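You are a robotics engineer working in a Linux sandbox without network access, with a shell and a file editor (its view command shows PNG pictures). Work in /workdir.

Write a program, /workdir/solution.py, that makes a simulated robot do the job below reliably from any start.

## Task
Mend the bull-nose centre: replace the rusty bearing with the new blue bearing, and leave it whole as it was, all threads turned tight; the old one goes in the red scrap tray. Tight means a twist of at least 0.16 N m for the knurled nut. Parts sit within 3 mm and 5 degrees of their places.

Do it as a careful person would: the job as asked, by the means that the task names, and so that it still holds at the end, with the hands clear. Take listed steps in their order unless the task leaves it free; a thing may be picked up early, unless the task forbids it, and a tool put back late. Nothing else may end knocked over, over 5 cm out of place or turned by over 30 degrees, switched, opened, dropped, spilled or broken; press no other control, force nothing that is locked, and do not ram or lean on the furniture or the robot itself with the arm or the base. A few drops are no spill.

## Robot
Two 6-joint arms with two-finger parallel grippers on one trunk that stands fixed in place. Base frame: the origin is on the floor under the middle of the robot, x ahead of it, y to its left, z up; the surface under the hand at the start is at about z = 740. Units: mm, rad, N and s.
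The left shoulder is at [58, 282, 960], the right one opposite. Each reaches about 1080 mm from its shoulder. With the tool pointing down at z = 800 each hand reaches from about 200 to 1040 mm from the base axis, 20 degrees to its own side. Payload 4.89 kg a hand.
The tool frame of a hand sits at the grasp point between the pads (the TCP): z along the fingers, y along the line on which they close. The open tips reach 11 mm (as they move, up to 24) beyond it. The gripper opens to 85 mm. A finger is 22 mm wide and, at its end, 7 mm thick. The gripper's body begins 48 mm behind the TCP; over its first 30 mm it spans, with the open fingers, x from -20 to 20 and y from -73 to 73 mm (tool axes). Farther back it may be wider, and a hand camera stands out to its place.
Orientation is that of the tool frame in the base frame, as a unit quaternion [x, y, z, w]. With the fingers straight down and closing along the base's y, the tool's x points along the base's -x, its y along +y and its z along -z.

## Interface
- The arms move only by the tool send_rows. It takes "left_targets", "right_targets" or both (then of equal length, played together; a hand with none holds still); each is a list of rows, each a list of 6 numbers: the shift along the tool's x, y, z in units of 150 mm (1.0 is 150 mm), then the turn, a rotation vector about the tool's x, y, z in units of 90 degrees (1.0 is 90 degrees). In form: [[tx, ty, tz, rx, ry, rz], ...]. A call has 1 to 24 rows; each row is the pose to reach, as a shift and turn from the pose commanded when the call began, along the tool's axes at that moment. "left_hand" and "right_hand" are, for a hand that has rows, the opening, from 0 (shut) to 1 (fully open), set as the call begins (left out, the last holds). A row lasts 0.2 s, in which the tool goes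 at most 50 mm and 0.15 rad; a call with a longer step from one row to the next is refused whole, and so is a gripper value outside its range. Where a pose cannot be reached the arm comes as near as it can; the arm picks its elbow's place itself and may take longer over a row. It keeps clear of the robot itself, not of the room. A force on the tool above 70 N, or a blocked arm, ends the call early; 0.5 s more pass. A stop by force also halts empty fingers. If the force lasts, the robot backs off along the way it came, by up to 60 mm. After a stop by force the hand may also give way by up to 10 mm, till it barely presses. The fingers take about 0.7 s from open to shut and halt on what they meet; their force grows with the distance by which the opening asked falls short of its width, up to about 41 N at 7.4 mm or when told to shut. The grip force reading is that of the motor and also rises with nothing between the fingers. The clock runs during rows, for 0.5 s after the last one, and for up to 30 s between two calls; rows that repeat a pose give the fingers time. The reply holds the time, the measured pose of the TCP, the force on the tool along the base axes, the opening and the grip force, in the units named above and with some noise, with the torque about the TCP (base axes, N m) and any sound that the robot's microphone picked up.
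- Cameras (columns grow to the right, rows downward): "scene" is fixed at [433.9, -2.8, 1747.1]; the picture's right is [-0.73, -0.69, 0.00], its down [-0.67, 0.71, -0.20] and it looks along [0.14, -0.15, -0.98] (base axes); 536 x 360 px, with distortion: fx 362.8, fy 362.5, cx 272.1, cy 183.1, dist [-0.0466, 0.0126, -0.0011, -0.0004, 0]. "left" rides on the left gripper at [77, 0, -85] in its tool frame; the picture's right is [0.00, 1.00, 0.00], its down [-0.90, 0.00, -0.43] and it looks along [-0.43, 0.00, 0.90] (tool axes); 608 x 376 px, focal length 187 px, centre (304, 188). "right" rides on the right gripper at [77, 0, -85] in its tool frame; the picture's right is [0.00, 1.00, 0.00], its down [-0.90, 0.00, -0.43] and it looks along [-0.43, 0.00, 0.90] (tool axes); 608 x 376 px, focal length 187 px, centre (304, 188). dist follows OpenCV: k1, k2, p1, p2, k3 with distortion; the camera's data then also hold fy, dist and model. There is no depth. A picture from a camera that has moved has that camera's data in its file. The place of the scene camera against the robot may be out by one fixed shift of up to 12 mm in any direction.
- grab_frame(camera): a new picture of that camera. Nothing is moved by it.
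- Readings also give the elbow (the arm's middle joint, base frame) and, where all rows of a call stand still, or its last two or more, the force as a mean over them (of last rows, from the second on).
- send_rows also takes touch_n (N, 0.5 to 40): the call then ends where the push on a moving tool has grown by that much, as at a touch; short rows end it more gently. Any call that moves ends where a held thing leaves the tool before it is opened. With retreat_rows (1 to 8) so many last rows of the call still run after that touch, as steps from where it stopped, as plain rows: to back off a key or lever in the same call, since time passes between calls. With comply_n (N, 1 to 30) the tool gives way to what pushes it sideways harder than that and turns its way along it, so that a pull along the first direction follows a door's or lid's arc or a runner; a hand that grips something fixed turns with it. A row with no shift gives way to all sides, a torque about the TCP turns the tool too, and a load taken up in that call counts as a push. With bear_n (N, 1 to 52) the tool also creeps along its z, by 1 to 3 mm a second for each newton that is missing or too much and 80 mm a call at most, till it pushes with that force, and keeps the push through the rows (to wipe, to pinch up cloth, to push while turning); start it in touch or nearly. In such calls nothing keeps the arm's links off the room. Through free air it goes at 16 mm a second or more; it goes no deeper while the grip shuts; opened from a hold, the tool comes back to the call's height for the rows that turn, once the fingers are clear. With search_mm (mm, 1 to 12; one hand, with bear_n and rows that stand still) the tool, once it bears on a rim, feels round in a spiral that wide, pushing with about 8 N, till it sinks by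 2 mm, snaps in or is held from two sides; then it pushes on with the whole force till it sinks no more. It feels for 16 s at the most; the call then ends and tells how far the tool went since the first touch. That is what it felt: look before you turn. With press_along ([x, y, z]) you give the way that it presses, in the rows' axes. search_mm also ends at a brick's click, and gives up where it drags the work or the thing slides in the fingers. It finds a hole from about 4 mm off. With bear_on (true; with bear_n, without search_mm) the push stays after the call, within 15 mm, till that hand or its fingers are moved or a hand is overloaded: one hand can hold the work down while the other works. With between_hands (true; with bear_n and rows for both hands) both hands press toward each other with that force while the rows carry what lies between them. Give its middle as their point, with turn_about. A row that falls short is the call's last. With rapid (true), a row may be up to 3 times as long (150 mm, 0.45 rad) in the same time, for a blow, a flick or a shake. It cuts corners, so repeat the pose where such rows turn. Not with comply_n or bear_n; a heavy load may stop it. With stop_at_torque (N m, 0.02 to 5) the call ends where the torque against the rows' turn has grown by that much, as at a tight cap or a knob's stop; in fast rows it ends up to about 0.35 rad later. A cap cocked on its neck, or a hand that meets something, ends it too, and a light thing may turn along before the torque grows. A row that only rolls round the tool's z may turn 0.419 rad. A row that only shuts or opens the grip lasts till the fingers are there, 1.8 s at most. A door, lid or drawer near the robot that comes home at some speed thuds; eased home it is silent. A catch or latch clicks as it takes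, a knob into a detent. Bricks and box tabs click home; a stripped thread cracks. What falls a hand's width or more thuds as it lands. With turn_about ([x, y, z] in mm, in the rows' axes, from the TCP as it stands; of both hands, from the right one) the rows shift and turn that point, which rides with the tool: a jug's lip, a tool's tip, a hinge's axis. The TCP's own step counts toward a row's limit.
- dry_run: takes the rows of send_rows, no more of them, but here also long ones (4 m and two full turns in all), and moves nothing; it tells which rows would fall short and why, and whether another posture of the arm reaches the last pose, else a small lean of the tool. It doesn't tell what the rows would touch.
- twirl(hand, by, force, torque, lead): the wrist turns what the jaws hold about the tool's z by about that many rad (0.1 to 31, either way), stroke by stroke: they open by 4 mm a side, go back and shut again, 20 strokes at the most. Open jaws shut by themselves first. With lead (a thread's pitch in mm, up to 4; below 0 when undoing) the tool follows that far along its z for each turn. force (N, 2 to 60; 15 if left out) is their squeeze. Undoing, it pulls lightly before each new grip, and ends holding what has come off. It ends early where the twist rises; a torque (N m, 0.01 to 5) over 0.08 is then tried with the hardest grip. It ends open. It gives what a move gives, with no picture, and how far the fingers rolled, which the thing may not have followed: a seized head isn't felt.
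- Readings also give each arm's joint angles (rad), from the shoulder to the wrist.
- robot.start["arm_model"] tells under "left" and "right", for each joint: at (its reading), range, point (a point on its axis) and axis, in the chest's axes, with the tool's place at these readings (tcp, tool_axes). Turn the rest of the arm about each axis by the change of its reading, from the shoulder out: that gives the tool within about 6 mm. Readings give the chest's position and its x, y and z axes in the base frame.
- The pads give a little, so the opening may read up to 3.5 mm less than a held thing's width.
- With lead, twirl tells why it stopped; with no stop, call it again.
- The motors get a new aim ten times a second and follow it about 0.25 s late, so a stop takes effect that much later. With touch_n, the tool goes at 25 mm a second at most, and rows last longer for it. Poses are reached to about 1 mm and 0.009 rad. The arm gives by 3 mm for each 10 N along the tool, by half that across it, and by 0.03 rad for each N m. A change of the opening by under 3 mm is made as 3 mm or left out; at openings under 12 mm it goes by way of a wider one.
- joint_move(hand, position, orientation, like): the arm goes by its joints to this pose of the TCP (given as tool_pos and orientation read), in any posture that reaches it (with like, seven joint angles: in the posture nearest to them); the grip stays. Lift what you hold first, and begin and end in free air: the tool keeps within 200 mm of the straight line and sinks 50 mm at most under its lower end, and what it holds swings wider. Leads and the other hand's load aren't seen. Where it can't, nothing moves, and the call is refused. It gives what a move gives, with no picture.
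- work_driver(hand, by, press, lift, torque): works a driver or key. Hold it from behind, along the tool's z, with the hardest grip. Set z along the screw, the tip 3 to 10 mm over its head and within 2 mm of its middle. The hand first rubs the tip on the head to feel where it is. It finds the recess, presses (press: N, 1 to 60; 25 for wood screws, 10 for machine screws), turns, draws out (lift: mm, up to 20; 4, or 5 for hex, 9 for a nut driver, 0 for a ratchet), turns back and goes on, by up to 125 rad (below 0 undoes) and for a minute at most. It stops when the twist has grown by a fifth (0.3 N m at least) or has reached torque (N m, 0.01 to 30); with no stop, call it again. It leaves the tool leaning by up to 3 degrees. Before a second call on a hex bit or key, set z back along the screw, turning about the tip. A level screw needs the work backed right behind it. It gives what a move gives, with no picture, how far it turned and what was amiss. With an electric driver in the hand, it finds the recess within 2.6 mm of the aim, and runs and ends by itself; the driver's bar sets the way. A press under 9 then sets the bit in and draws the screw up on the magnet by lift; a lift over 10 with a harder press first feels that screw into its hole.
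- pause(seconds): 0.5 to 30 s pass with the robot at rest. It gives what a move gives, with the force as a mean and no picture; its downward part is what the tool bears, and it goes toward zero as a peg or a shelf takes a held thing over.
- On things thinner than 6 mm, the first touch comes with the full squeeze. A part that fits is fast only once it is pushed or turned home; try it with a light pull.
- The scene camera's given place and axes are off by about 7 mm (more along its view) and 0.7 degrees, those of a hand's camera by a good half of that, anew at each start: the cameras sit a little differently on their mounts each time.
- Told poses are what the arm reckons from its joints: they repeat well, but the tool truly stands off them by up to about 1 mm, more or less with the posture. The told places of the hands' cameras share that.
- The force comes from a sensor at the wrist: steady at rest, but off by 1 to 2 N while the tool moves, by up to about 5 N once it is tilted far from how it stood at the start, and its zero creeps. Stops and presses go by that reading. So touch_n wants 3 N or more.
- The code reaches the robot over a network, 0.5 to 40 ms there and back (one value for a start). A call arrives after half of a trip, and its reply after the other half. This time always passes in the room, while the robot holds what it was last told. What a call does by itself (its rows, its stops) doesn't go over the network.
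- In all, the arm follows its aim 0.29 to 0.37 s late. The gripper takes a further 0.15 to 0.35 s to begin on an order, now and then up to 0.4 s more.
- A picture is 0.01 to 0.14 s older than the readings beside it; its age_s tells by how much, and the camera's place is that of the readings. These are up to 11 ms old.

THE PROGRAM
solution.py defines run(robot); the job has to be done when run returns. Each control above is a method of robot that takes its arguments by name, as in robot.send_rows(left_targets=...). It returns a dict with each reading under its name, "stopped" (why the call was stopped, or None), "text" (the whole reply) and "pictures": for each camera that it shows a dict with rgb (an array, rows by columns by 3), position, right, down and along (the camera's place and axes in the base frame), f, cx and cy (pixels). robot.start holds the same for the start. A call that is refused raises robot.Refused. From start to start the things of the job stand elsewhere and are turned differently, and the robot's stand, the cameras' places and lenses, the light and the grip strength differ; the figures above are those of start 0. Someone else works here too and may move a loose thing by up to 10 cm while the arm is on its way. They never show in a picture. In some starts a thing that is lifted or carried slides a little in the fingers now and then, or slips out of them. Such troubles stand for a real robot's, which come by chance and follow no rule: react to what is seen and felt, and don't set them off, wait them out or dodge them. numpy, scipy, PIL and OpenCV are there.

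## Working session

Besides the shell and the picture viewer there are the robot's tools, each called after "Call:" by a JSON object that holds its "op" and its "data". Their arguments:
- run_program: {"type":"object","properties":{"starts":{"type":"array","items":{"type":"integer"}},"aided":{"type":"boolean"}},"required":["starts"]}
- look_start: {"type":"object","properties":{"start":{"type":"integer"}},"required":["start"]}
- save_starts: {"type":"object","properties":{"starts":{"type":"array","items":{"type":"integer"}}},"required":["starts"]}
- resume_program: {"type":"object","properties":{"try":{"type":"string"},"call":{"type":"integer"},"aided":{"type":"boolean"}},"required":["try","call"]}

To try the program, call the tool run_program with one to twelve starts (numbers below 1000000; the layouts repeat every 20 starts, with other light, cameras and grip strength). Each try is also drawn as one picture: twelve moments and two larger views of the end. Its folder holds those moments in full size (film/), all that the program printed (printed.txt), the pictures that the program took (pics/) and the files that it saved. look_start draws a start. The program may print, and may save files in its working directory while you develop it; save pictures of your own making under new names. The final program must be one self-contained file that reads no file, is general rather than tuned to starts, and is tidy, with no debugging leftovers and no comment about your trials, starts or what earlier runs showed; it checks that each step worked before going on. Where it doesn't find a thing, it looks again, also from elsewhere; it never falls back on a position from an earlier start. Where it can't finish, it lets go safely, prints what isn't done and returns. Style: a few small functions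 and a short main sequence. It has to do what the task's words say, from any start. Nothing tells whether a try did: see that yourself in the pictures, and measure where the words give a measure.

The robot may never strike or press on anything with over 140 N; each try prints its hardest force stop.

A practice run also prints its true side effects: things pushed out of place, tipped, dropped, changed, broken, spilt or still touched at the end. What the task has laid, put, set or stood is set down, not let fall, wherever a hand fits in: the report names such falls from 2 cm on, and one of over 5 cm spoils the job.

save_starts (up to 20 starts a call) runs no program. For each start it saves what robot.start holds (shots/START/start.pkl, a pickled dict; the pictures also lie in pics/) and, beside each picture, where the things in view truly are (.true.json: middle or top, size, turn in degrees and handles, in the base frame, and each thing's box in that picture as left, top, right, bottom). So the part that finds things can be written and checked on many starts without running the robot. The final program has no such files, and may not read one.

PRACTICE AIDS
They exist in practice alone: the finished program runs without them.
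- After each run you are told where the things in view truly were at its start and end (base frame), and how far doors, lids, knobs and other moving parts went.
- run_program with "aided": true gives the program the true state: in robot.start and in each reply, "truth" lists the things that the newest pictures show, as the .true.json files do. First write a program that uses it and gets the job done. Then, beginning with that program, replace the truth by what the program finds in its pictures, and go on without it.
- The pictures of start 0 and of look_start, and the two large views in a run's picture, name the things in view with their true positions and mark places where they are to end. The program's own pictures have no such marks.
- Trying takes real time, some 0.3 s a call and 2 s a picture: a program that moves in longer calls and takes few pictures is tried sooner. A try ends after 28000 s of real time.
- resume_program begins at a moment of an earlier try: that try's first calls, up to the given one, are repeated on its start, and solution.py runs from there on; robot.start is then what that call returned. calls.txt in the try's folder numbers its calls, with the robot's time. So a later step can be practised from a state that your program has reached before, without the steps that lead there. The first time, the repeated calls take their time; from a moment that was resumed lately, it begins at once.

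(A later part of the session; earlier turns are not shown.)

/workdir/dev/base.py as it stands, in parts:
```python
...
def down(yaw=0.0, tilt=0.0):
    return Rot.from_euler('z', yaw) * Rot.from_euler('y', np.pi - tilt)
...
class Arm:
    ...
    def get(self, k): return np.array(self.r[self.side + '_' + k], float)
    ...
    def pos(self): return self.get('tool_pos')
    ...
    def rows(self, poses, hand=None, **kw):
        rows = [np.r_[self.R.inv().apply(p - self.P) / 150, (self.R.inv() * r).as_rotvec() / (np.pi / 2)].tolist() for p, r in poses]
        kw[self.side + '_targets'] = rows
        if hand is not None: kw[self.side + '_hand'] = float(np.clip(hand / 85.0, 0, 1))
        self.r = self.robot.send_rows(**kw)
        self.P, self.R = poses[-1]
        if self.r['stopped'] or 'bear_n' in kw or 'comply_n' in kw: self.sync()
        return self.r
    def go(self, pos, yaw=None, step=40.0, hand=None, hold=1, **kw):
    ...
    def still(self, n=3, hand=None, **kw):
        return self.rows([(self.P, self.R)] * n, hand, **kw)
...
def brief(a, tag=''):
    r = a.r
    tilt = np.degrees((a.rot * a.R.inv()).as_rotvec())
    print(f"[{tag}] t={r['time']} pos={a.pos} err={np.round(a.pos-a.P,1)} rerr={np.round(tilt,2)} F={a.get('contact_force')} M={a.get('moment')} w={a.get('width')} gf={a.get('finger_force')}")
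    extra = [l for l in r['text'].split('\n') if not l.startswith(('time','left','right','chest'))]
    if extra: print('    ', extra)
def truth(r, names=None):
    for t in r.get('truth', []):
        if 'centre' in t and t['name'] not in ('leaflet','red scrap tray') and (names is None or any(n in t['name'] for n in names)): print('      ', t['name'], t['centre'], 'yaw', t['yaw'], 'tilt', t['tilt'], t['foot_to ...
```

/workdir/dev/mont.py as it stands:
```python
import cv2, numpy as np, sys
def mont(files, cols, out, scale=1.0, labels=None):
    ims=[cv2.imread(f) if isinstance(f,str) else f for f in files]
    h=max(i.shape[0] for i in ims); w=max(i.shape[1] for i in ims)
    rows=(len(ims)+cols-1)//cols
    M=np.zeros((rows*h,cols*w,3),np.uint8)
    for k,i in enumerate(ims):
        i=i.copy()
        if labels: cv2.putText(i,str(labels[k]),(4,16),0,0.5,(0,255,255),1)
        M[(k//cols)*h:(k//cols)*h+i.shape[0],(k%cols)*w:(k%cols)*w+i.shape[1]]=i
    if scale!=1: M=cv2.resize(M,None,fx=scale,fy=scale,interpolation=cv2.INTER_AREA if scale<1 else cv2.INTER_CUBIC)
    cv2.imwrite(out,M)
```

```bash
cd /workdir; cat runs/006_start0/printed.txt | cut -c1-200 | head -50; cat runs/006_start0/calls.txt | tail -n +102| sed 's/ s / /; s/send_rows//' | tr '\n' ';'
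```

```text
[open] t=314.4 pos=[639.1  50.1 868.8] err=[0. 0. 0.] rerr=[0. 0. 0.] F=[-0.3 -0.4 -0.2] M=[ 0.04 -0.07  0.01] w=47.6 gf=0.1
[at cone] t=320.3 pos=[460.7  50.  764.1] err=[ 0.7  0.  -0.3] rerr=[ 0.    0.11 -0.11] F=[ 0.1 -0.2  0.9] M=[ 0.03 -0.01 -0.02] w=79.6 gf=0.0
[grip] t=322.3 pos=[460.5  49.8 764.2] err=[ 0.5 -0.2 -0.2] rerr=[0.   0.11 0.  ] F=[-0.7 -0.7  2.3] M=[ 0.1   0.1  -0.02] w=58.1 gf=41.2
[over] t=327.4 pos=[639.7  50.  929.4] err=[-0.3  0.  -0.6] rerr=[0.   0.11 0.  ] F=[-0.2 -0.1 -4.2] M=[ 0.   -0.05 -0.01] w=58.1 gf=40.8
       centre cone [639.0, 50.0, 925.0] yaw -89.0 tilt 0 [905.0, 944.0]
[ins] t=330.7 pos=[640.2  50.  899.3] err=[ 0.2  0.  -0.7] rerr=[0.   0.11 0.  ] F=[ 0.1  0.3 -4.3] M=[-0.03 -0.01 -0.02] w=58.1 gf=40.8
[ins] t=333.2 pos=[640.4  50.2 883.5] err=[ 0.4  0.2 -0.5] rerr=[0.   0.11 0.  ] F=[ 0.3 -0.5 -4. ] M=[ 0.06  0.01 -0.02] w=58.1 gf=41.3
[ins] t=334.9 pos=[640.8  50.3 877.3] err=[ 0.8  0.3 -0.7] rerr=[0.   0.11 0.  ] F=[ 0.3 -0.6 -3.4] M=[ 0.08  0.01 -0.01] w=58.1 gf=41.1
[ins] t=336.5 pos=[640.6  50.3 872. ] err=[0.6 0.3 0. ] rerr=[0.   0.11 0.  ] F=[-0.1 -0.1 -4.4] M=[ 0.03 -0.04 -0.01] w=58.1 gf=40.2
[ins] t=338.6 pos=[640.6  50.  861.4] err=[ 0.6  0.  -0.6] rerr=[0.   0.11 0.  ] F=[ 0.6 -0.6 -4.4] M=[0.08 0.09 0.  ] w=58.1 gf=40.9
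[ins] t=340.5 pos=[640.7  49.9 854.8] err=[ 0.7 -0.1 -0.2] rerr=[0.   0.11 0.  ] F=[ 0.1 -0.1 -3.9] M=[ 0.02  0.01 -0.01] w=58.1 gf=40.6
[ins] t=342.2 pos=[640.9  50.  849.1] err=[ 0.9  0.  -0.9] rerr=[0.   0.11 0.  ] F=[ 0.5 -0.2 -3.8] M=[ 0.05  0.08 -0.03] w=58.1 gf=40.4
[ins] t=343.9 pos=[640.6  50.5 844.5] err=[ 0.6  0.5 -0.5] rerr=[0.   0.11 0.  ] F=[ 0.4  0.2 -3.5] M=[-0.02  0.02 -0.01] w=58.1 gf=41.1
[ins] t=345.1 pos=[640.6  50.5 844. ] err=[0. 0. 0.] rerr=[0. 0. 0.] F=[ 0.4 -0.3 -1. ] M=[0.02 0.04 0.  ] w=58.1 gf=41.0
     ["stopped in row 4 (right hand): the force on the tool changed by as much as was asked; the commanded pose now lies on the row's line, as far along as the tool got"]
       centre cone [640.0, 51.0, 839.0] yaw -89.0 tilt 0 [820.0, 859.0]
[open] t=347.2 pos=[640.6  50.5 844. ] err=[0. 0. 0.] rerr=[0. 0. 0.] F=[0.2 0.2 0.8] M=[-0.02 -0.01  0.  ] w=75.5 gf=0.0
       centre cone [640.0, 51.0, 839.0] yaw -89.0 tilt 0 [820.0, 859.0]
[at collar] t=353.5 pos=[459.  -50.2 768.3] err=[-0.5 -0.2 -0.4] rerr=[0.   0.11 0.  ] F=[ 0.1 -0.7  0.4] M=[ 0.11  0.01 -0.03] w=55.8 gf=0.0
[grip] t=355.6 pos=[459.  -50.3 768.4] err=[-0.5 -0.3 -0.3] rerr=[0.   0.11 0.  ] F=[ 0.1 -0.5  0.6] M=[ 0.05  0.   -0.02] w=34.0 gf=40.5
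[over] t=360.8 pos=[639.4  49.8 930.2] err=[-0.6 -0.2  0.2] rerr=[0.   0.11 0.  ] F=[-0.4 -0.7 -0.6] M=[ 0.09 -0.09 -0.01] w=34.0 gf=40.9
       brass clamp collar [640.0, 50.0, 909.0] yaw -90.0 tilt 0 [901.0, 916.0]
[ins] t=363.9 pos=[639.7  49.9 904.9] err=[-0.3 -0.1 -0.1] rerr=[0.   0.11 0.  ] F=[ 0.3 -0.3  0.1] M=[ 0.05  0.02 -0.01] w=34.0 gf=40.6
[ins] t=365.8 pos=[639.8  49.8 897.9] err=[-0.2 -0.2 -0.1] rerr=[0.   0.11 0.  ] F=[ 0.3 -0.4 -0.3] M=[ 0.04  0.03 -0.01] w=34.0 gf=40.8
[ins] t=367.5 pos=[639.8  49.9 893. ] err=[-0.2 -0.1  0. ] rerr=[0.11 0.11 0.  ] F=[ 0.7 -0.5  0.4] M=[ 0.11  0.03 -0.03] w=34.0 gf=40.9
[ins] t=369.1 pos=[639.8  50.  887.7] err=[-0.2  0.  -0.3] rerr=[0.   0.11 0.  ] F=[-0.1  0.  -0.1] M=[ 0.01 -0.04 -0.02] w=34.0 gf=41.2
[ins] t=370.8 pos=[639.8  50.  884.1] err=[-0.2  0.   0.1] rerr=[0.   0.11 0.  ] F=[0.7 0.  0.1] M=[ 0.    0.08 -0.01] w=34.0 gf=40.4
[ins] t=372.5 pos=[639.7  50.1 883.2] err=[-0.3  0.1  3.2] rerr=[0.23 0.11 0.  ] F=[-0.9 -1.4  6.1] M=[0.1  0.08 0.  ] w=34.0 gf=40.4
       brass clamp collar [640.0, 50.0, 862.0] yaw -90.0 tilt 0 [855.0, 869.0]
[open] t=374.8 pos=[639.7  50.2 883.2] err=[-0.3  0.2  3.2] rerr=[0.11 0.11 0.  ] F=[ 0.4 -0.1  0.4] M=[ 0.01  0.02 -0.01] w=50.0 gf=0.0
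       brass clamp collar [640.0, 50.0, 862.0] yaw -90.0 tilt 0 [855.0, 869.0]
[at nut] t=380.5 pos=[540.  -50.3 762.6] err=[ 0.5 -0.3 -3. ] rerr=[0.11 0.11 0.  ] F=[-0.1 -0.4  0.3] M=[ 0.06 -0.04 -0.01] w=50.0 gf=0.0
[grip] t=382.6 pos=[539.9 -50.1 763.6] err=[ 0.4 -0.1 -2. ] rerr=[0. 0. 0.] F=[-0.4 -0.1  2.4] M=[ 0.13  0.02 -0.01] w=29.6 gf=40.9
[over] t=387.5 pos=[639.9  50.  926.7] err=[-0.1  0.  -3.3] rerr=[-0.11 -0.11 -0.  ] F=[-0.1 -0.6 -1.2] M=[ 0.09 -0.05 -0.03] w=29.6 gf=40.0
       knurled nut [639.0, 50.0, 911.0] yaw -88.0 tilt 0 [903.0, 920.0]
[touch] t=390.5 pos=[640.3  50.2 901.9] err=[0. 0. 0.] rerr=[0. 0. 0.] F=[0.1 0.  0.2] M=[ 0.04 -0.05  0.  ] w=29.6 gf=40.4
     ["stopped in row 7 (right hand): the force on the tool changed by as much as was asked; the commanded pose now lies on the row's line, as far along as the tool got"]
       knurled nut [640.0, 50.0, 886.0] yaw -87.0 tilt 0 [878.0, 895.0]
[bear] t=392.2 pos=[640.3  50.2 901.9] err=[0. 0. 0.] rerr=[0. 0. 0.] F=[-1.  -0.9  4.4] M=[ 0.06 -0.07  0.  ] w=29.6 gf=41.0
       knurled nut [640.0, 50.0, 886.0] yaw -87.0 tilt 0 [878.0, 895.0]
[twirl] t=446.9 pos=[639.7  50.2 899.1] err=[0. 0. 0.] rerr=[0. 0. 0.] F=[0.7 0.  0.1] M=[ 0.02  0.06 -0.02] w=44.9 gf=0.1
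     ['fingers rolled: 12.008', 'strokes: 6']
       knurled nut [640.0, 50.0, 883.0] yaw -54.0 tilt 0 [875.0, 892.0]
[twirl] t=493.3 pos=[640.1  50.3 896.1] err=[0. 0. 0.] rerr=[0. 0. 0.] F=[ 0.4  0.  -0.6] M=[0.01 0.02 0.01] w=44.9 gf=0.0
     ['fingers rolled: 12.008', 'strokes: 5']
       knurled nut [640.0, 50.0, 880.0] yaw -20.0 tilt 0 [872.0, 889.0]
[twirl] t=543.1 pos=[640.   50.4 894. ] err=[0. 0. 0.] rerr=[0. 0. 0.] F=[ 0.5 -0.1 -0.1] M=[ 0.03  0.04 -0.04] w=43.9 gf=0.0
     ['fingers rolled: 8.151', 'strokes: 5', 'stopped: the twist at the wrist rose to the torque asked for']
       knurled nut [640.0, 50.0, 878.0] yaw -135.0 tilt 0 [870.0, 887.0]
102 312.5 ;103 314.4 ;104 315.7 ;105 315.7 grab_frame;106 317.6 ;107 320.3 ;108 322.3 ;109 324.2 ;110 326.1 ;111 327.4 ;112 327.4 grab_frame;113 330.7 ;114 333.2 ;115 334.9 ;116 336.5 ;117 338.6 ;118 340.5 ;119 342.2 ;120 343.9 ;121 345.1 ;122 345.1 grab_frame;123 347.2 ;124 348.7 ;125 348.7 grab_frame;126 348.7 grab_frame;127 350.8 ;128 353.5 ;129 355.6 ;130 357.4 ;131 359.5 ;132 360.8 ;133 360.8 grab_frame;134 363.9 ;135 365.8 ;136 367.5 ;137 369.1 ;138 370.8 ;139 372.5 ;140 372.5 grab_frame;141 374.8 ;142 376.1 ;143 376.1 grab_frame;144 376.1 grab_frame;145 377.8 ;146 380.5 ;147 382.6 ;148 384.5 ;149 386.2 ;150 387.5 ;151 387.5 grab_frame;152 388.6 ;153 390.5 ;154 390.5 grab_frame;155 392.2 ;156 392.2 grab_frame;157 446.9 twirl;158 446.9 grab_frame;159 493.3 twirl;160 493.3 grab_frame;161 543.1 twirl;162 543.1 grab_frame;
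```

```bash
cd /workdir; python3 -c "
import pickle, numpy as np
from scipy.spatial.transform import Rotation as Rot
for s in range(20):
    d=pickle.load(open(f'shots/{s}/start.pkl','rb'))
    p=d['pictures']['right']; R=Rot.from_quat(d['right_orientation'])
    print(s, R.inv().apply(p['position']-np.array(d['right_tool_pos'])).round(1), R.inv().apply(p['along']).round(3), p['f'],p['cx'],p['cy'],p.get('dist'),p['rgb'].shape, np.round(d['right_joint angles'],2), np.round(d['left_joint angles'],2), np.round(d['right_orientation'],2))
"
cat dev/base.py > solution.py; cat >> solution.py <<'E'
def run(robot):
    a = Arm(robot, 'right')
    X, Y = 640, 50
    top = a.pos[2]
    r = robot.grab_frame(camera='left')
    held = max([t for t in r['truth'] if 'centre' in t and t['name']!='leaflet'], key=lambda t: t['centre'][2]); print(held)
    seat = {'blue bearing': 844, 'centre cone': 820, 'brass clamp collar': 855, 'knurled nut': 878}[held['name']] + top - held['foot_top_z'][0]
    hi = 884 + top - held['foot_top_z'][0]
    for d in [(1,0),(0,1),(-1.5,0),(0,-1.5),(2,0),(0,2),(-3,0),(0,-3),(4,0),(0,4)]:
        a.go([X + d[0], Y + d[1], hi], 0)
        a.go([X + d[0], Y + d[1], seat - 6], step=3, touch_n=8, hold=2)
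        print(d, 'short by', round(a.pos[2] - seat, 1), 'xy', (a.pos[:2] - [X, Y]).round(1), 'F', a.get('contact_force'), bool(a.r['stopped']))
        truth(robot.grab_frame(camera='left'), [held['name']])
        a.go([a.P[0], a.P[1], hi], 0, step=6)
E
```

```text
0 [ 76.5   0.4 -85.4] [-0.43   0.     0.903] 187.0 304.0 188.0 None (376, 608, 3) [-0.06  0.33  0.    1.39  1.72  1.57 -0.06] [0.02 0.   0.   1.5  1.5  1.57 0.02] [0. 1. 0. 0.]
1 [ 77.1   0.5 -85.2] [-0.431 -0.001  0.902] 187.0 304.0 188.0 None (376, 608, 3) [0.01 0.33 0.   1.39 1.72 1.57 0.01] [-0.08  0.09  0.    1.54  1.63  1.57 -0.08] [0. 1. 0. 0.]
2 [ 77.    0.5 -85.2] [-0.431 -0.001  0.902] 187.0 304.0 188.0 None (376, 608, 3) [ 0.09 -0.08  0.    1.68  1.61  1.57  0.09] [-0.09  0.1   0.    1.48  1.59  1.57 -0.09] [0. 1. 0. 0.]
3 [ 76.3  -0.2 -85.5] [-0.43   0.001  0.903] 187.0 304.0 188.0 None (376, 608, 3) [-0.27  0.1   0.    1.4   1.5   1.57 -0.27] [0.23 0.16 0.   1.58 1.74 1.57 0.23] [0. 1. 0. 0.]
4 [ 77.    0.4 -85.2] [-0.431 -0.001  0.902] 187.0 304.0 188.0 None (376, 608, 3) [0.13 0.18 0.   1.53 1.71 1.57 0.13] [-0.02  0.12  0.    1.61  1.72  1.57 -0.02] [0. 1. 0. 0.]
5 [ 77.5   0.4 -85.4] [-0.429 -0.     0.903] 187.0 304.0 188.0 None (376, 608, 3) [-0.17  0.04  0.    1.46  1.5   1.57 -0.17] [0.24 0.17 0.   1.5  1.67 1.57 0.24] [ 0.  1. -0.  0.]
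6 [ 77.    0.4 -85.2] [-0.432  0.001  0.902] 187.0 304.0 188.0 None (376, 608, 3) [ 0.05 -0.01  0.    1.62  1.6   1.57  0.05] [0.06 0.19 0.   1.55 1.74 1.57 0.06] [0. 1. 0. 0.]
7 [ 77.2  -0.4 -85.1] [-0.43   0.     0.903] 187.0 304.0 188.0 None (376, 608, 3) [-0.11 -0.03  0.    1.55  1.51  1.57 -0.11] [-0.    0.26  0.    1.45  1.71  1.57 -0.  ] [-0.  1.  0. -0.]
8 [ 76.1   0.  -85.5] [-0.43  -0.001  0.903] 187.0 304.0 188.0 None (376, 608, 3) [ 0.14 -0.04  0.    1.61  1.58  1.57  0.14] [-0.05  0.03  0.    1.63  1.66  1.57 -0.05] [0. 1. 0. 0.]
9 [ 76.5   0.6 -85.4] [-0.429  0.     0.903] 187.0 304.0 188.0 None (376, 608, 3) [0.08 0.21 0.   1.44 1.65 1.57 0.07] [0.08 0.12 0.   1.58 1.7  1.57 0.08] [-0.  1.  0.  0.]
10 [ 77.4  -0.5 -85.4] [-0.432 -0.002  0.902] 187.0 304.0 188.0 None (376, 608, 3) [0.02 0.   0.   1.57 1.58 1.57 0.02] [ 0.15 -0.02  0.    1.58  1.56  1.57  0.15] [0. 1. 0. 0.]
11 [ 77.3   0.2 -85.3] [-0.431 -0.001  0.902] 187.0 304.0 188.0 None (376, 608, 3) [ 0.1  -0.06  0.    1.79  1.74  1.57  0.1 ] [0.28 0.13 0.   1.6  1.73 1.57 0.28] [0. 1. 0. 0.]
12 [ 76.9  -0.4 -85.4] [-0.432  0.     0.902] 187.0 304.0 188.0 None (376, 608, 3) [-0.16  0.06  0.    1.49  1.56  1.57 -0.16] [0.28 0.12 0.   1.63 1.75 1.57 0.28] [-0.  1. -0.  0.]
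13 [ 77.2   0.4 -85.5] [-0.43   0.     0.903] 187.0 304.0 188.0 None (376, 608, 3) [-0.06  0.1   0.    1.63  1.73  1.57 -0.06] [0.23 0.06 0.   1.6  1.66 1.57 0.23] [ 0.  1. -0.  0.]
14 [ 76.8   0.4 -85.5] [-0.429 -0.001  0.903] 187.0 304.0 188.0 None (376, 608, 3) [0.18 0.01 0.   1.68 1.69 1.57 0.18] [0.18 0.01 0.   1.6  1.6  1.57 0.18] [-0.  1.  0.  0.]
15 [ 76.9  -0.4 -85.1] [-0.432  0.001  0.902] 187.0 304.0 188.0 None (376, 608, 3) [-0.09  0.24  0.    1.44  1.68  1.57 -0.09] [0.13 0.08 0.   1.52 1.6  1.57 0.13] [0. 1. 0. 0.]
16 [ 77.5  -0.2 -85.6] [-0.432  0.001  0.902] 187.0 304.0 188.0 None (376, 608, 3) [-0.13 -0.28  0.    1.77  1.49  1.57 -0.13] [0.24 0.07 0.   1.62 1.69 1.57 0.23] [0. 1. 0. 0.]
17 [ 76.8   0.7 -85.3] [-0.43   0.     0.903] 187.0 304.0 188.0 None (376, 608, 3) [-0.08  0.1   0.    1.43  1.52  1.57 -0.08] [0.21 0.15 0.   1.53 1.68 1.57 0.21] [0. 1. 0. 0.]
18 [ 77.1  -0.4 -85.4] [-0.431  0.001  0.902] 187.0 304.0 188.0 None (376, 608, 3) [0.02 0.2  0.   1.48 1.68 1.57 0.02] [0.28 0.12 0.   1.41 1.52 1.57 0.28] [0. 1. 0. 0.]
19 [ 77.    0.3 -85.3] [-0.429  0.     0.903] 187.0 304.0 188.0 None (376, 608, 3) [-0.09  0.06  0.    1.68  1.74  1.57 -0.09] [0.22 0.05 0.   1.51 1.56 1.57 0.22] [0. 1. 0. 0.]
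```

Call:
{"op": "resume_program", "data": {"try": "runs/005_start0", "call": 93, "aided": true}}

```text
start 0: the program ran to its end; ended at 351 s after 41 calls; force stops 0; side effects: centre bearing is still touched; picture: runs/007_start0/film.png
truly, at the start (base frame, mm): blue bearing middle [525.0, 41.0, 745.0], turned -58.0 degrees; centre cone middle [640.0, 50.0, 839.0], turned -90.0 degrees; brass clamp collar middle [640.0, 50.0, 862.0], turned -90.0 degrees; knurled nut middle [640.0, 50.0, 878.0], turned -90.0 degrees; centre scrap top [667.0, -128.0, 744.0], turned 137.0 degrees; red scrap tray middle [667.0, -128.0, 752.0], turned 137.0 degrees
truly, at the end (base frame, mm): thrust bearing middle [640.0, 50.0, 824.0], turned -90.0 degrees; spacer sleeve middle [640.0, 50.0, 837.0], turned -90.0 degrees; blue bearing middle [642.0, 54.0, 890.0], turned -57.0 degrees; centre cone middle [460.0, 50.0, 759.0], turned -89.0 degrees; brass clamp collar middle [459.0, -50.0, 747.0], turned -90.0 degrees; knurled nut middle [539.0, -50.0, 748.0], turned -88.0 degrees; rusty bearing middle [667.0, -128.0, 749.0], turned -90.0 degrees; centre scrap top [667.0, -128.0, 744.0], turned 137.0 degrees; red scrap tray middle [667.0, -128.0, 752.0], turned 137.0 degrees; leaflet middle [942.0, 4.0, 873.0], turned -86.0 degrees
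{'name': 'blue bearing', 'centre': [640.0, 50.0, 901.0], 'size': [35.0, 35.0, 11.0], 'yaw': -58.0, 'tilt': 0, 'foot_top_z': [895.0, 906.0]}
(1, 0) short by 21.0 xy [0.8 0. ] F [-0.7 -0.4 -0.2] True
       blue bearing [642.0, 50.0, 871.0] yaw -58.0 tilt 4 [863.0, 878.0]
(0, 1) short by 18.6 xy [-0.8  0.6] F [-2.3 -2.5 -1.1] True
       blue bearing [640.0, 50.0, 868.0] yaw -58.0 tilt 4 [861.0, 875.0]
(-1.5, 0) short by 10.1 xy [-1.   0.2] F [-0.6 -0.4 -2.1] True
       blue bearing [640.0, 50.0, 860.0] yaw -57.0 tilt 3 [853.0, 867.0]
(0, -1.5) short by 19.3 xy [-0.6 -0.3] F [-1.6  1.9 -1.3] True
       blue bearing [640.0, 50.0, 869.0] yaw -58.0 tilt 4 [862.0, 876.0]
(2, 0) short by 21.8 xy [ 1.6 -0.2] F [-1.8  1.3  0.7] True
       blue bearing [643.0, 50.0, 872.0] yaw -57.0 tilt 4 [865.0, 879.0]
(0, 2) short by 21.2 xy [1.2 1.1] F [ 0.4 -0.5 -0.1] True
       blue bearing [642.0, 51.0, 871.0] yaw -57.0 tilt 6 [863.0, 879.0]
(-3, 0) short by 11.6 xy [-1.   0.1] F [ 5.   0.  -3.8] True
       blue bearing [640.0, 50.0, 862.0] yaw -57.0 tilt 4 [854.0, 869.0]
(0, -3) short by 23.0 xy [-1.3 -2.4] F [0.4 0.1 1.4] True
       blue bearing [640.0, 48.0, 873.0] yaw -57.0 tilt 5 [865.0, 880.0]
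(4, 0) short by 30.6 xy [ 2.6 -0.1] F [-2.2  0.3 -1.2] True
       blue bearing [643.0, 50.0, 881.0] yaw -57.0 tilt 5 [873.0, 888.0]
(0, 4) short by 22.4 xy [0.4 2.7] F [-3.2 -4.1  0.7] True
       blue bearing [641.0, 53.0, 872.0] yaw -57.0 tilt 5 [865.0, 880.0]
```

Call:
{"op": "resume_program", "data": {"try": "runs/006_start0", "call": 111, "aided": true}}

```text
start 0: the program ran to its end; ended at 406 s after 44 calls; force stops 0; side effects: centre cone is still touched; picture: runs/008_start0/film.png
truly, at the start (base frame, mm): blue bearing middle [525.0, 41.0, 745.0], turned -58.0 degrees; centre cone middle [640.0, 50.0, 839.0], turned -90.0 degrees; brass clamp collar middle [640.0, 50.0, 862.0], turned -90.0 degrees; knurled nut middle [640.0, 50.0, 878.0], turned -90.0 degrees; centre scrap top [667.0, -128.0, 744.0], turned 137.0 degrees; red scrap tray middle [667.0, -128.0, 752.0], turned 137.0 degrees
truly, at the end (base frame, mm): thrust bearing middle [640.0, 50.0, 824.0], turned -90.0 degrees; spacer sleeve middle [640.0, 50.0, 837.0], turned -91.0 degrees; blue bearing middle [640.0, 50.0, 849.0], turned -61.0 degrees; centre cone middle [638.0, 54.0, 904.0], turned -89.0 degrees; brass clamp collar middle [459.0, -50.0, 747.0], turned -90.0 degrees; knurled nut middle [539.0, -50.0, 748.0], turned -88.0 degrees; rusty bearing middle [667.0, -128.0, 749.0], turned -90.0 degrees; centre scrap top [667.0, -128.0, 744.0], turned 137.0 degrees; red scrap tray middle [667.0, -128.0, 752.0], turned 137.0 degrees; leaflet middle [942.0, 4.0, 873.0], turned -86.0 degrees
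{'name': 'centre cone', 'centre': [639.0, 50.0, 925.0], 'size': [58.0, 58.0, 39.0], 'yaw': -89.0, 'tilt': 0, 'foot_top_z': [905.0, 944.0]}
(1, 0) short by -0.4 xy [1.1 0.2] F [-0.9 -0.8 -2. ] True
       centre cone [640.0, 50.0, 840.0] yaw -89.0 tilt 0 [820.0, 859.0]
(0, 1) short by -0.3 xy [0.4 0.7] F [-0.3 -0.4 -1.8] True
       centre cone [640.0, 51.0, 840.0] yaw -89.0 tilt 0 [820.0, 859.0]
(-1.5, 0) short by 19.3 xy [0.3 0.2] F [ 5.   0.9 -6. ] True
       centre cone [639.0, 50.0, 859.0] yaw -89.0 tilt 3 [838.0, 880.0]
(0, -1.5) short by 31.9 xy [-1.2 -0.7] F [ 1.4  1.8 -3.4] True
       centre cone [637.0, 50.0, 872.0] yaw -89.0 tilt 6 [849.0, 894.0]
(2, 0) short by -0.3 xy [0.8 0. ] F [-1.1  0.3 -1.3] True
       centre cone [640.0, 50.0, 840.0] yaw -89.0 tilt 1 [820.0, 860.0]
(0, 2) short by 32.5 xy [0.6 1. ] F [-0.2 -0.6 -2.7] True
       centre cone [640.0, 51.0, 872.0] yaw -89.0 tilt 0 [853.0, 892.0]
(-3, 0) short by 30.6 xy [-3.8  0.4] F [ 0.6 -0.5 -4.7] True
       centre cone [630.0, 50.0, 869.0] yaw -89.0 tilt 29 [838.0, 900.0]
(0, -3) short by 30.8 xy [ 0.1 -0.3] F [ 0.7  3.7 -5. ] True
       centre cone [638.0, 50.0, 871.0] yaw -89.0 tilt 6 [848.0, 893.0]
(4, 0) short by 34.5 xy [ 5.2 -1.8] F [ 0.9 -0.4 -2.2] True
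       centre cone [645.0, 48.0, 874.0] yaw -89.0 tilt 1 [854.0, 895.0]
(0, 4) short by 34.5 xy [-1.2  4. ] F [ 0.6 -0.6 -2.2] True
       centre cone [638.0, 54.0, 875.0] yaw -89.0 tilt 0 [855.0, 894.0]
```

Call:
{"op": "resume_program", "data": {"try": "runs/006_start0", "call": 132, "aided": true}}

```text
start 0: the program ran to its end; ended at 416 s after 41 calls; force stops 0; side effects: centre collar is still touched; picture: runs/009_start0/film.png
truly, at the start (base frame, mm): blue bearing middle [525.0, 41.0, 745.0], turned -58.0 degrees; centre cone middle [640.0, 50.0, 839.0], turned -90.0 degrees; brass clamp collar middle [640.0, 50.0, 862.0], turned -90.0 degrees; knurled nut middle [640.0, 50.0, 878.0], turned -90.0 degrees; centre scrap top [667.0, -128.0, 744.0], turned 137.0 degrees; red scrap tray middle [667.0, -128.0, 752.0], turned 137.0 degrees
truly, at the end (base frame, mm): blue bearing middle [640.0, 50.0, 849.0], turned -58.0 degrees; centre cone middle [640.0, 51.0, 839.0], turned -89.0 degrees; brass clamp collar middle [641.0, 54.0, 893.0], turned -89.0 degrees; knurled nut middle [539.0, -50.0, 748.0], turned -88.0 degrees; rusty bearing middle [667.0, -128.0, 749.0], turned -90.0 degrees; centre scrap top [667.0, -128.0, 744.0], turned 137.0 degrees; red scrap tray middle [667.0, -128.0, 752.0], turned 137.0 degrees; leaflet middle [942.0, 4.0, 873.0], turned -86.0 degrees
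{'name': 'brass clamp collar', 'centre': [640.0, 50.0, 909.0], 'size': [34.0, 34.0, 14.0], 'yaw': -90.0, 'tilt': 0, 'foot_top_z': [901.0, 916.0]}
(1, 0) short by -0.3 xy [0.2 0. ] F [ 0.1 -0.2  1.2] True
       brass clamp collar [640.0, 50.0, 863.0] yaw -90.0 tilt 3 [854.0, 871.0]
(0, 1) short by -0.8 xy [0.  0.6] F [ 0.2 -0.5 -0.2] True
       brass clamp collar [640.0, 50.0, 862.0] yaw -90.0 tilt 1 [854.0, 870.0]
(-1.5, 0) short by -0.9 xy [-0.3  0.3] F [ 0.8 -0.2  0.5] True
       brass clamp collar [640.0, 50.0, 862.0] yaw -90.0 tilt 1 [855.0, 870.0]
(0, -1.5) short by -1.1 xy [-0.2 -0.3] F [0.4 0.3 0.5] True
       brass clamp collar [640.0, 50.0, 862.0] yaw -90.0 tilt 1 [855.0, 870.0]
(2, 0) short by 7.9 xy [2.  0.2] F [ 0.3 -0.7 -0.6] True
       brass clamp collar [642.0, 50.0, 871.0] yaw -90.0 tilt 12 [861.0, 882.0]
(0, 2) short by 4.7 xy [1.2 0.5] F [ 2.7 -1.8  0.7] True
       brass clamp collar [641.0, 50.0, 868.0] yaw -90.0 tilt 11 [857.0, 879.0]
(-3, 0) short by 23.7 xy [-3.  1.] F [ 0.8 -0.7  0.8] True
       brass clamp collar [636.0, 51.0, 887.0] yaw -90.0 tilt 12 [876.0, 898.0]
(0, -3) short by 11.9 xy [-0.4 -2.4] F [0.9 0.1 1.3] True
       brass clamp collar [640.0, 48.0, 875.0] yaw -90.0 tilt 10 [865.0, 886.0]
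(4, 0) short by 7.4 xy [ 2.3 -0.1] F [-3.5 -1.  -0.7] True
       brass clamp collar [642.0, 50.0, 871.0] yaw -89.0 tilt 13 [860.0, 882.0]
(0, 4) short by 10.6 xy [1.8 2.3] F [ 0.5 -1.5  0. ] True
       brass clamp collar [642.0, 52.0, 874.0] yaw -90.0 tilt 13 [863.0, 885.0]
```

Call:
{"op": "resume_program", "data": {"try": "runs/006_start0", "call": 150, "aided": true}}

```text
start 0: the program ran to its end; ended at 424 s after 41 calls; force stops 0; side effects: centre nut is still touched; picture: runs/010_start0/film.png
truly, at the start (base frame, mm): blue bearing middle [525.0, 41.0, 745.0], turned -58.0 degrees; centre cone middle [640.0, 50.0, 839.0], turned -90.0 degrees; brass clamp collar middle [640.0, 50.0, 862.0], turned -90.0 degrees; knurled nut middle [640.0, 50.0, 878.0], turned -90.0 degrees; centre scrap top [667.0, -128.0, 744.0], turned 137.0 degrees; red scrap tray middle [667.0, -128.0, 752.0], turned 137.0 degrees
truly, at the end (base frame, mm): centre cone middle [640.0, 51.0, 839.0], turned -89.0 degrees; brass clamp collar middle [640.0, 50.0, 862.0], turned -90.0 degrees; knurled nut middle [641.0, 54.0, 891.0], turned -86.0 degrees; rusty bearing middle [667.0, -128.0, 749.0], turned -90.0 degrees; centre scrap top [667.0, -128.0, 744.0], turned 137.0 degrees; red scrap tray middle [667.0, -128.0, 752.0], turned 137.0 degrees; leaflet middle [942.0, 4.0, 873.0], turned -86.0 degrees
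{'name': 'knurled nut', 'centre': [639.0, 50.0, 911.0], 'size': [30.0, 30.0, 17.0], 'yaw': -88.0, 'tilt': 0, 'foot_top_z': [903.0, 920.0]}
(1, 0) short by -0.3 xy [0.9 0.3] F [0.4 0.1 1. ] True
       knurled nut [640.0, 50.0, 886.0] yaw -88.0 tilt 0 [878.0, 895.0]
(0, 1) short by -0.1 xy [0.8 0.3] F [-0.3 -0.2  0.3] True
       knurled nut [640.0, 50.0, 886.0] yaw -88.0 tilt 0 [878.0, 895.0]
(-1.5, 0) short by 0.6 xy [-0.5  0.1] F [-0.1  0.6  0.7] True
       knurled nut [640.0, 50.0, 886.0] yaw -87.0 tilt 0 [878.0, 895.0]
(0, -1.5) short by 0.7 xy [-0.9  0. ] F [1.  3.4 0.7] True
       knurled nut [640.0, 50.0, 886.0] yaw -87.0 tilt 0 [878.0, 895.0]
(2, 0) short by 0.8 xy [ 1.7 -1.8] F [ 0.4 -0.3  1.1] True
       knurled nut [643.0, 48.0, 886.0] yaw -86.0 tilt 0 [878.0, 895.0]
(0, 2) short by 0.6 xy [-0.5  0.2] F [-3.  -2.5  0.6] True
       knurled nut [640.0, 50.0, 886.0] yaw -86.0 tilt 0 [878.0, 895.0]
(-3, 0) short by 0.7 xy [-1.2  0.2] F [ 2.4 -1.9 -0.1] True
       knurled nut [640.0, 50.0, 886.0] yaw -87.0 tilt 0 [878.0, 895.0]
(0, -3) short by 0.9 xy [-1.4  0.1] F [0.  0.2 1. ] True
       knurled nut [640.0, 50.0, 886.0] yaw -86.0 tilt 0 [878.0, 895.0]
(4, 0) short by 1.1 xy [ 4.1 -1.4] F [ 0.3 -0.5  0.6] True
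       knurled nut [645.0, 49.0, 886.0] yaw -86.0 tilt 1 [878.0, 895.0]
(0, 4) short by 1.4 xy [0.2 3.9] F [1.2 0.1 0.6] True
       knurled nut [641.0, 54.0, 887.0] yaw -86.0 tilt 1 [878.0, 895.0]
```

```bash
cd /workdir; cat dev/base.py > solution.py; cat >> solution.py <<'E'
def run(robot):
    a = Arm(robot, 'right'); o = Arm(robot, 'left')
    X, Y = 640, 50
    R = down(np.radians(-90), np.radians(64.5))
    def omove(p, R):
        n = 22
        w = (o.R.inv() * R).as_rotvec()
        o.rows([(o.P + (np.array(p) - o.P) * k / n, o.R * Rot.from_rotvec(w * k / n)) for k in range(1, n + 1)])
    omove([X, Y + 260, 1050], R)
    a.r = o.r
    a.go([X, Y, 940], 0, hand=50)
    for k in range(3):
        a.still(3); brief(a, 'still')
    robot.grab_frame(camera='left')
    for d in (0.2, 0.2, 0.2, -0.2, -0.2, -0.2, -0.2):
        a.go(a.P + [d, d, 0], hold=2); brief(a, f'nudge {d}')
    a.go([X, Y, 940], np.pi / 2); a.still(); brief(a, 'yaw90');  robot.grab_frame(camera='left')
    for z in range(936, 900, -6):
        a.go([X, Y, z], step=2, hold=2); brief(a, 'desc')
    for yaw, off in ((np.pi / 2, 1.5), (np.pi / 2, -1.5), (np.pi / 2, 0), (0, 1.5), (0, -1.5), (0, 0), (-np.pi / 2, 0), (np.pi, 0)):
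        a.go([X + off * abs(np.sin(yaw)), Y + off * abs(np.cos(yaw)), 896], yaw * 0.999 if yaw < 3 else 3.0, hand=44); a.still(); brief(a, f'open {yaw:.2f} {off}')
        a.still(3, 0); a.still(4); brief(a, 'grip')
        a.still(2, 44)
    a.go([X, Y, 930], 1.5, hand=0); a.go([X, Y, 930], 0); a.go([X, Y, 900], step=1, touch_n=3); brief(a, 'top'); a.go(a.P + [0,0,10])
E
```

```text
(no output)
```

Call:
{"op": "run_program", "data": {"starts": [20], "aided": true}}

```text
start 20: the program ran to its end; ended at 118 s after 67 calls; force stops 0; side effects: none; picture: runs/011_start20/film.png
truly, at the start (base frame, mm): blue bearing middle [525.0, 41.0, 745.0], turned -58.0 degrees; centre cone middle [640.0, 50.0, 839.0], turned -90.0 degrees; brass clamp collar middle [640.0, 50.0, 862.0], turned -90.0 degrees; knurled nut middle [640.0, 50.0, 878.0], turned -90.0 degrees; centre scrap top [667.0, -128.0, 744.0], turned 137.0 degrees; red scrap tray middle [667.0, -128.0, 752.0], turned 137.0 degrees
truly, at the end (base frame, mm): blue bearing middle [525.0, 41.0, 745.0], turned -58.0 degrees; centre cone middle [640.0, 50.0, 839.0], turned -90.0 degrees; brass clamp collar middle [640.0, 50.0, 862.0], turned -90.0 degrees; knurled nut middle [640.0, 50.0, 878.0], turned -90.0 degrees; centre scrap top [667.0, -128.0, 744.0], turned 137.0 degrees; red scrap tray middle [667.0, -128.0, 752.0], turned 137.0 degrees; leaflet middle [942.0, 4.0, 873.0], turned -86.0 degrees
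641.6  49.6 896.5] err=[ 0.1 -0.4  0.5] rerr=[0.08 0.08 0.09] F=[0.5 0.8 0.7] M=[-0.1   0.08 -0.02] w=44.5 gf=0.1
[grip] t=40.6 pos=[640.2  49.9 896.4] err=[-1.3 -0.1  0.4] rerr=[0.   0.32 0.09] F=[-3.6  0.3  0.8] M=[-0.09  0.12  0.01] w=29.5 gf=36.2
[open 1.57 -1.5] t=44.7 pos=[639.2  49.9 896.5] err=[ 0.7 -0.1  0.5] rerr=[0.08 0.24 0.09] F=[0.4 0.8 0. ] M=[-0.1   0.05 -0.01] w=44.0 gf=0.1
[grip] t=48.6 pos=[640.   50.  896.8] err=[1.5 0.  0.8] rerr=[-0.    0.    0.09] F=[ 2.5  1.  -0.1] M=[-0.1  -0.02 -0.02] w=29.5 gf=35.6
[open 1.57 0] t=52.4 pos=[640.   50.2 896.3] err=[0.  0.2 0.3] rerr=[-0.    0.    0.09] F=[0.3 1.1 0. ] M=[-0.15  0.04 -0.01] w=44.0 gf=0.0
[grip] t=55.7 pos=[640.   50.2 896.3] err=[0.  0.2 0.3] rerr=[-0.    0.    0.09] F=[0.1 0.9 0.1] M=[-0.14  0.02 -0.01] w=29.5 gf=35.5
[open 0.00 1.5] t=61.8 pos=[640.9  51.5 896.5] err=[0.9 0.  0.5] rerr=[-0.11  0.    0.11] F=[ 0.3  0.7 -0.4] M=[-0.1   0.02 -0.01] w=44.0 gf=0.1
[grip] t=65.1 pos=[641.   50.5 896.6] err=[ 1.  -1.   0.6] rerr=[-0.34  0.   -0.  ] F=[-0.3 -2.3  0.5] M=[-0.18  0.03 -0.02] w=29.5 gf=35.9
[open 0.00 -1.5] t=68.8 pos=[640.   48.6 895.6] err=[ 0.   0.1 -0.4] rerr=[ 0.23 -0.23  0.  ] F=[0.1 0.7 0.1] M=[-0.09  0.02 -0.03] w=44.0 gf=0.1
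[grip] t=72.1 pos=[640.   50.3 896.1] err=[0.  1.8 0.1] rerr=[ 0.34 -0.23  0.11] F=[ 1.1  6.8 -0.2] M=[ 0.06 -0.02 -0.04] w=29.5 gf=36.0
[open 0.00 0] t=76.3 pos=[640.   50.4 896.1] err=[0.  0.4 0.1] rerr=[-0.    0.    0.11] F=[ 0.2  0.7 -0.2] M=[-0.09  0.02 -0.01] w=44.0 gf=0.1
[grip] t=79.4 pos=[640.   50.5 896.1] err=[0.  0.5 0.1] rerr=[-0.    0.    0.11] F=[ 0.3  0.6 -0.1] M=[-0.05  0.03 -0.01] w=29.5 gf=35.9
[open -1.57 0] t=85.5 pos=[641.   50.3 896.3] err=[1.  0.3 0.3] rerr=[-0.    0.16 -0.09] F=[0.4 0.7 0.5] M=[-0.1   0.05 -0.01] w=44.0 gf=0.0
[grip] t=88.8 pos=[640.1  50.4 896. ] err=[0.1 0.4 0. ] rerr=[-0.    0.16 -0.09] F=[-2.5  0.5  0.5] M=[-0.09  0.05  0.  ] w=29.5 gf=36.2
[open 3.14 0] t=100.8 pos=[640.9  50.4 896.4] err=[0.9 0.4 0.4] rerr=[ 0.01  0.11 -0.15] F=[0.8 0.4 0.1] M=[-0.05  0.12 -0.02] w=44.0 gf=0.1
[grip] t=103.9 pos=[640.6  50.3 896.4] err=[0.6 0.3 0.4] rerr=[ 0.12  0.11 -0.26] F=[0.2 0.7 0.5] M=[-0.03  0.09 -0.04] w=29.2 gf=35.7
[top] t=116.5 pos=[640.2  49.9 911. ] err=[0. 0. 0.] rerr=[0. 0. 0.] F=[0.  1.  1.2] M=[-0.16  0.    0.  ] w=0.0 gf=27.0
     ["stopped in row 21 (right hand): the force on the tool changed by as much as was asked; the commanded pose now lies on the row's line, as far along as the tool got"]
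```

```bash
cd /workdir; cat runs/011*/printed.txt | cut -c1-170 | sed 's/rerr=\[[^]]*\]//' | head -22; cd dev; python3 -c "
from mont import *
import glob
fs=[f for f in sorted(glob.glob('../runs/011*/pics/*left.png'))][1:]
print(fs, [open(f.replace('png','json')).read() for f in fs])
mont([cv2.resize(cv2.imread(f)[::-1,::-1][:,150:458].copy(),None,fx=2.5,fy=2.5,interpolation=cv2.INTER_CUBIC) for f in fs],2,'m1.png')"
```

```text
[still] t=9.0 pos=[640.8  50.  940.2] err=[0.8 0.  0.2]  F=[-0.1  0.6  0.4] M=[-0.08 -0.03 -0.02] w=50.5 gf=0.1
[still] t=10.2 pos=[640.8  50.  940.1] err=[0.8 0.  0.1]  F=[0.  0.8 0.3] M=[-0.11 -0.01 -0.02] w=50.5 gf=0.2
[still] t=11.5 pos=[640.8  50.  940.2] err=[0.8 0.  0.2]  F=[0.  0.6 0.3] M=[-0.08 -0.02 -0.02] w=50.5 gf=0.0
[nudge 0.2] t=12.7 pos=[640.8  50.  940.1] err=[ 0.6 -0.2  0.1]  F=[-0.1  0.6  0.3] M=[-0.09 -0.01 -0.02] w=50.5 gf=0.1
[nudge 0.2] t=14.0 pos=[640.8  50.  940.1] err=[ 0.4 -0.4  0.1]  F=[-0.2  0.5  0.3] M=[-0.07 -0.03 -0.01] w=50.5 gf=0.0
[nudge 0.2] t=15.2 pos=[640.9  50.9 939.8] err=[ 0.3  0.3 -0.2]  F=[-0.2  0.7  0.2] M=[-0.09 -0.04 -0.01] w=50.5 gf=0.0
[nudge -0.2] t=16.5 pos=[640.9  50.9 939.8] err=[ 0.5  0.5 -0.2]  F=[0.1 0.8 0.1] M=[-0.11  0.01 -0.02] w=50.5 gf=0.1
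[nudge -0.2] t=17.7 pos=[640.6  49.9 939.9] err=[ 0.4 -0.3 -0.1]  F=[0.  0.8 0.1] M=[-0.1   0.   -0.01] w=50.5 gf=0.1
[nudge -0.2] t=18.9 pos=[640.6  50.  939.8] err=[ 0.6  0.  -0.2]  F=[0.  1.  0.2] M=[-0.15 -0.01 -0.01] w=50.5 gf=0.0
[nudge -0.2] t=20.2 pos=[640.6  50.  939.8] err=[ 0.8  0.2 -0.2]  F=[0.  0.9 0.4] M=[-0.12 -0.01 -0.01] w=50.5 gf=0.1
[yaw90] t=24.9 pos=[640.6  50.  939.8] err=[ 0.6  0.  -0.2]  F=[ 0.7  0.8 -0.1] M=[-0.1   0.08 -0.01] w=50.5 gf=0.0
[desc] t=26.3 pos=[640.7  49.9 935.9] err=[ 0.7 -0.1 -0.1]  F=[ 0.9  0.6 -0.2] M=[-0.09  0.13 -0.01] w=50.5 gf=0.0
[desc] t=28.0 pos=[640.5  49.9 930.1] err=[ 0.5 -0.1  0.1]  F=[0.7 0.7 0.4] M=[-0.11  0.1  -0.01] w=50.5 gf=0.0
[desc] t=29.6 pos=[640.6  49.9 924.2] err=[ 0.6 -0.1  0.2]  F=[0.1 0.9 0.7] M=[-0.12  0.03 -0.01] w=50.5 gf=0.0
[desc] t=31.3 pos=[640.5  50.1 918.1] err=[0.5 0.1 0.1]  F=[0.4 1.  0. ] M=[-0.13  0.05 -0.01] w=50.5 gf=0.0
[desc] t=32.9 pos=[640.5  49.9 912. ] err=[ 0.5 -0.1  0. ]  F=[0.3 0.7 0.3] M=[-0.1   0.04 -0.01] w=50.5 gf=0.0
[desc] t=34.5 pos=[640.6  50.  905.9] err=[ 0.6  0.  -0.1]  F=[0.3 0.9 0.3] M=[-0.12  0.05  0.  ] w=50.5 gf=0.0
[open 1.57 1.5] t=37.5 pos=[641.6  49.6 896.5] err=[ 0.1 -0.4  0.5]  F=[0.5 0.8 0.7] M=[-0.1   0.08 -0.02] w=44.5 gf=0.1
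[grip] t=40.6 pos=[640.2  49.9 896.4] err=[-1.3 -0.1  0.4]  F=[-3.6  0.3  0.8] M=[-0.09  0.12  0.01] w=29.5 gf=36.2
[open 1.57 -1.5] t=44.7 pos=[639.2  49.9 896.5] err=[ 0.7 -0.1  0.5]  F=[0.4 0.8 0. ] M=[-0.1   0.05 -0.01] w=44.0 gf=0.1
[grip] t=48.6 pos=[640.   50.  896.8] err=[1.5 0.  0.8]  F=[ 2.5  1.  -0.1] M=[-0.1  -0.02 -0.02] w=29.5 gf=35.6
[open 1.57 0] t=52.4 pos=[640.   50.2 896.3] err=[0.  0.2 0.3]  F=[0.3 1.1 0. ] M=[-0.15  0.04 -0.01] w=44.0 gf=0.0
['../runs/011_start20/pics/008_left.png', '../runs/011_start20/pics/020_left.png'] ['{"position": [641.0, 419.6, 1016.6], "right": [1.0, 0.001, 0.0027], "down": [-0.0027, -0.0024, 1.0], "along": [0.001, -1.0, -0.0024], "f": 187.0, "cx": 304.0, "cy": 188.0, "age_s": 0.036}', '{"position": [641.0, 419.6, 1016.6], "right": [1.0, 0.001, 0.0027], "down": [-0.0027, -0.0024, 1.0], "along": [0.001, -1.0, -0.0024], "f": 187.0, "cx": 304.0, "cy": 188.0, "age_s": 0.026}']
```

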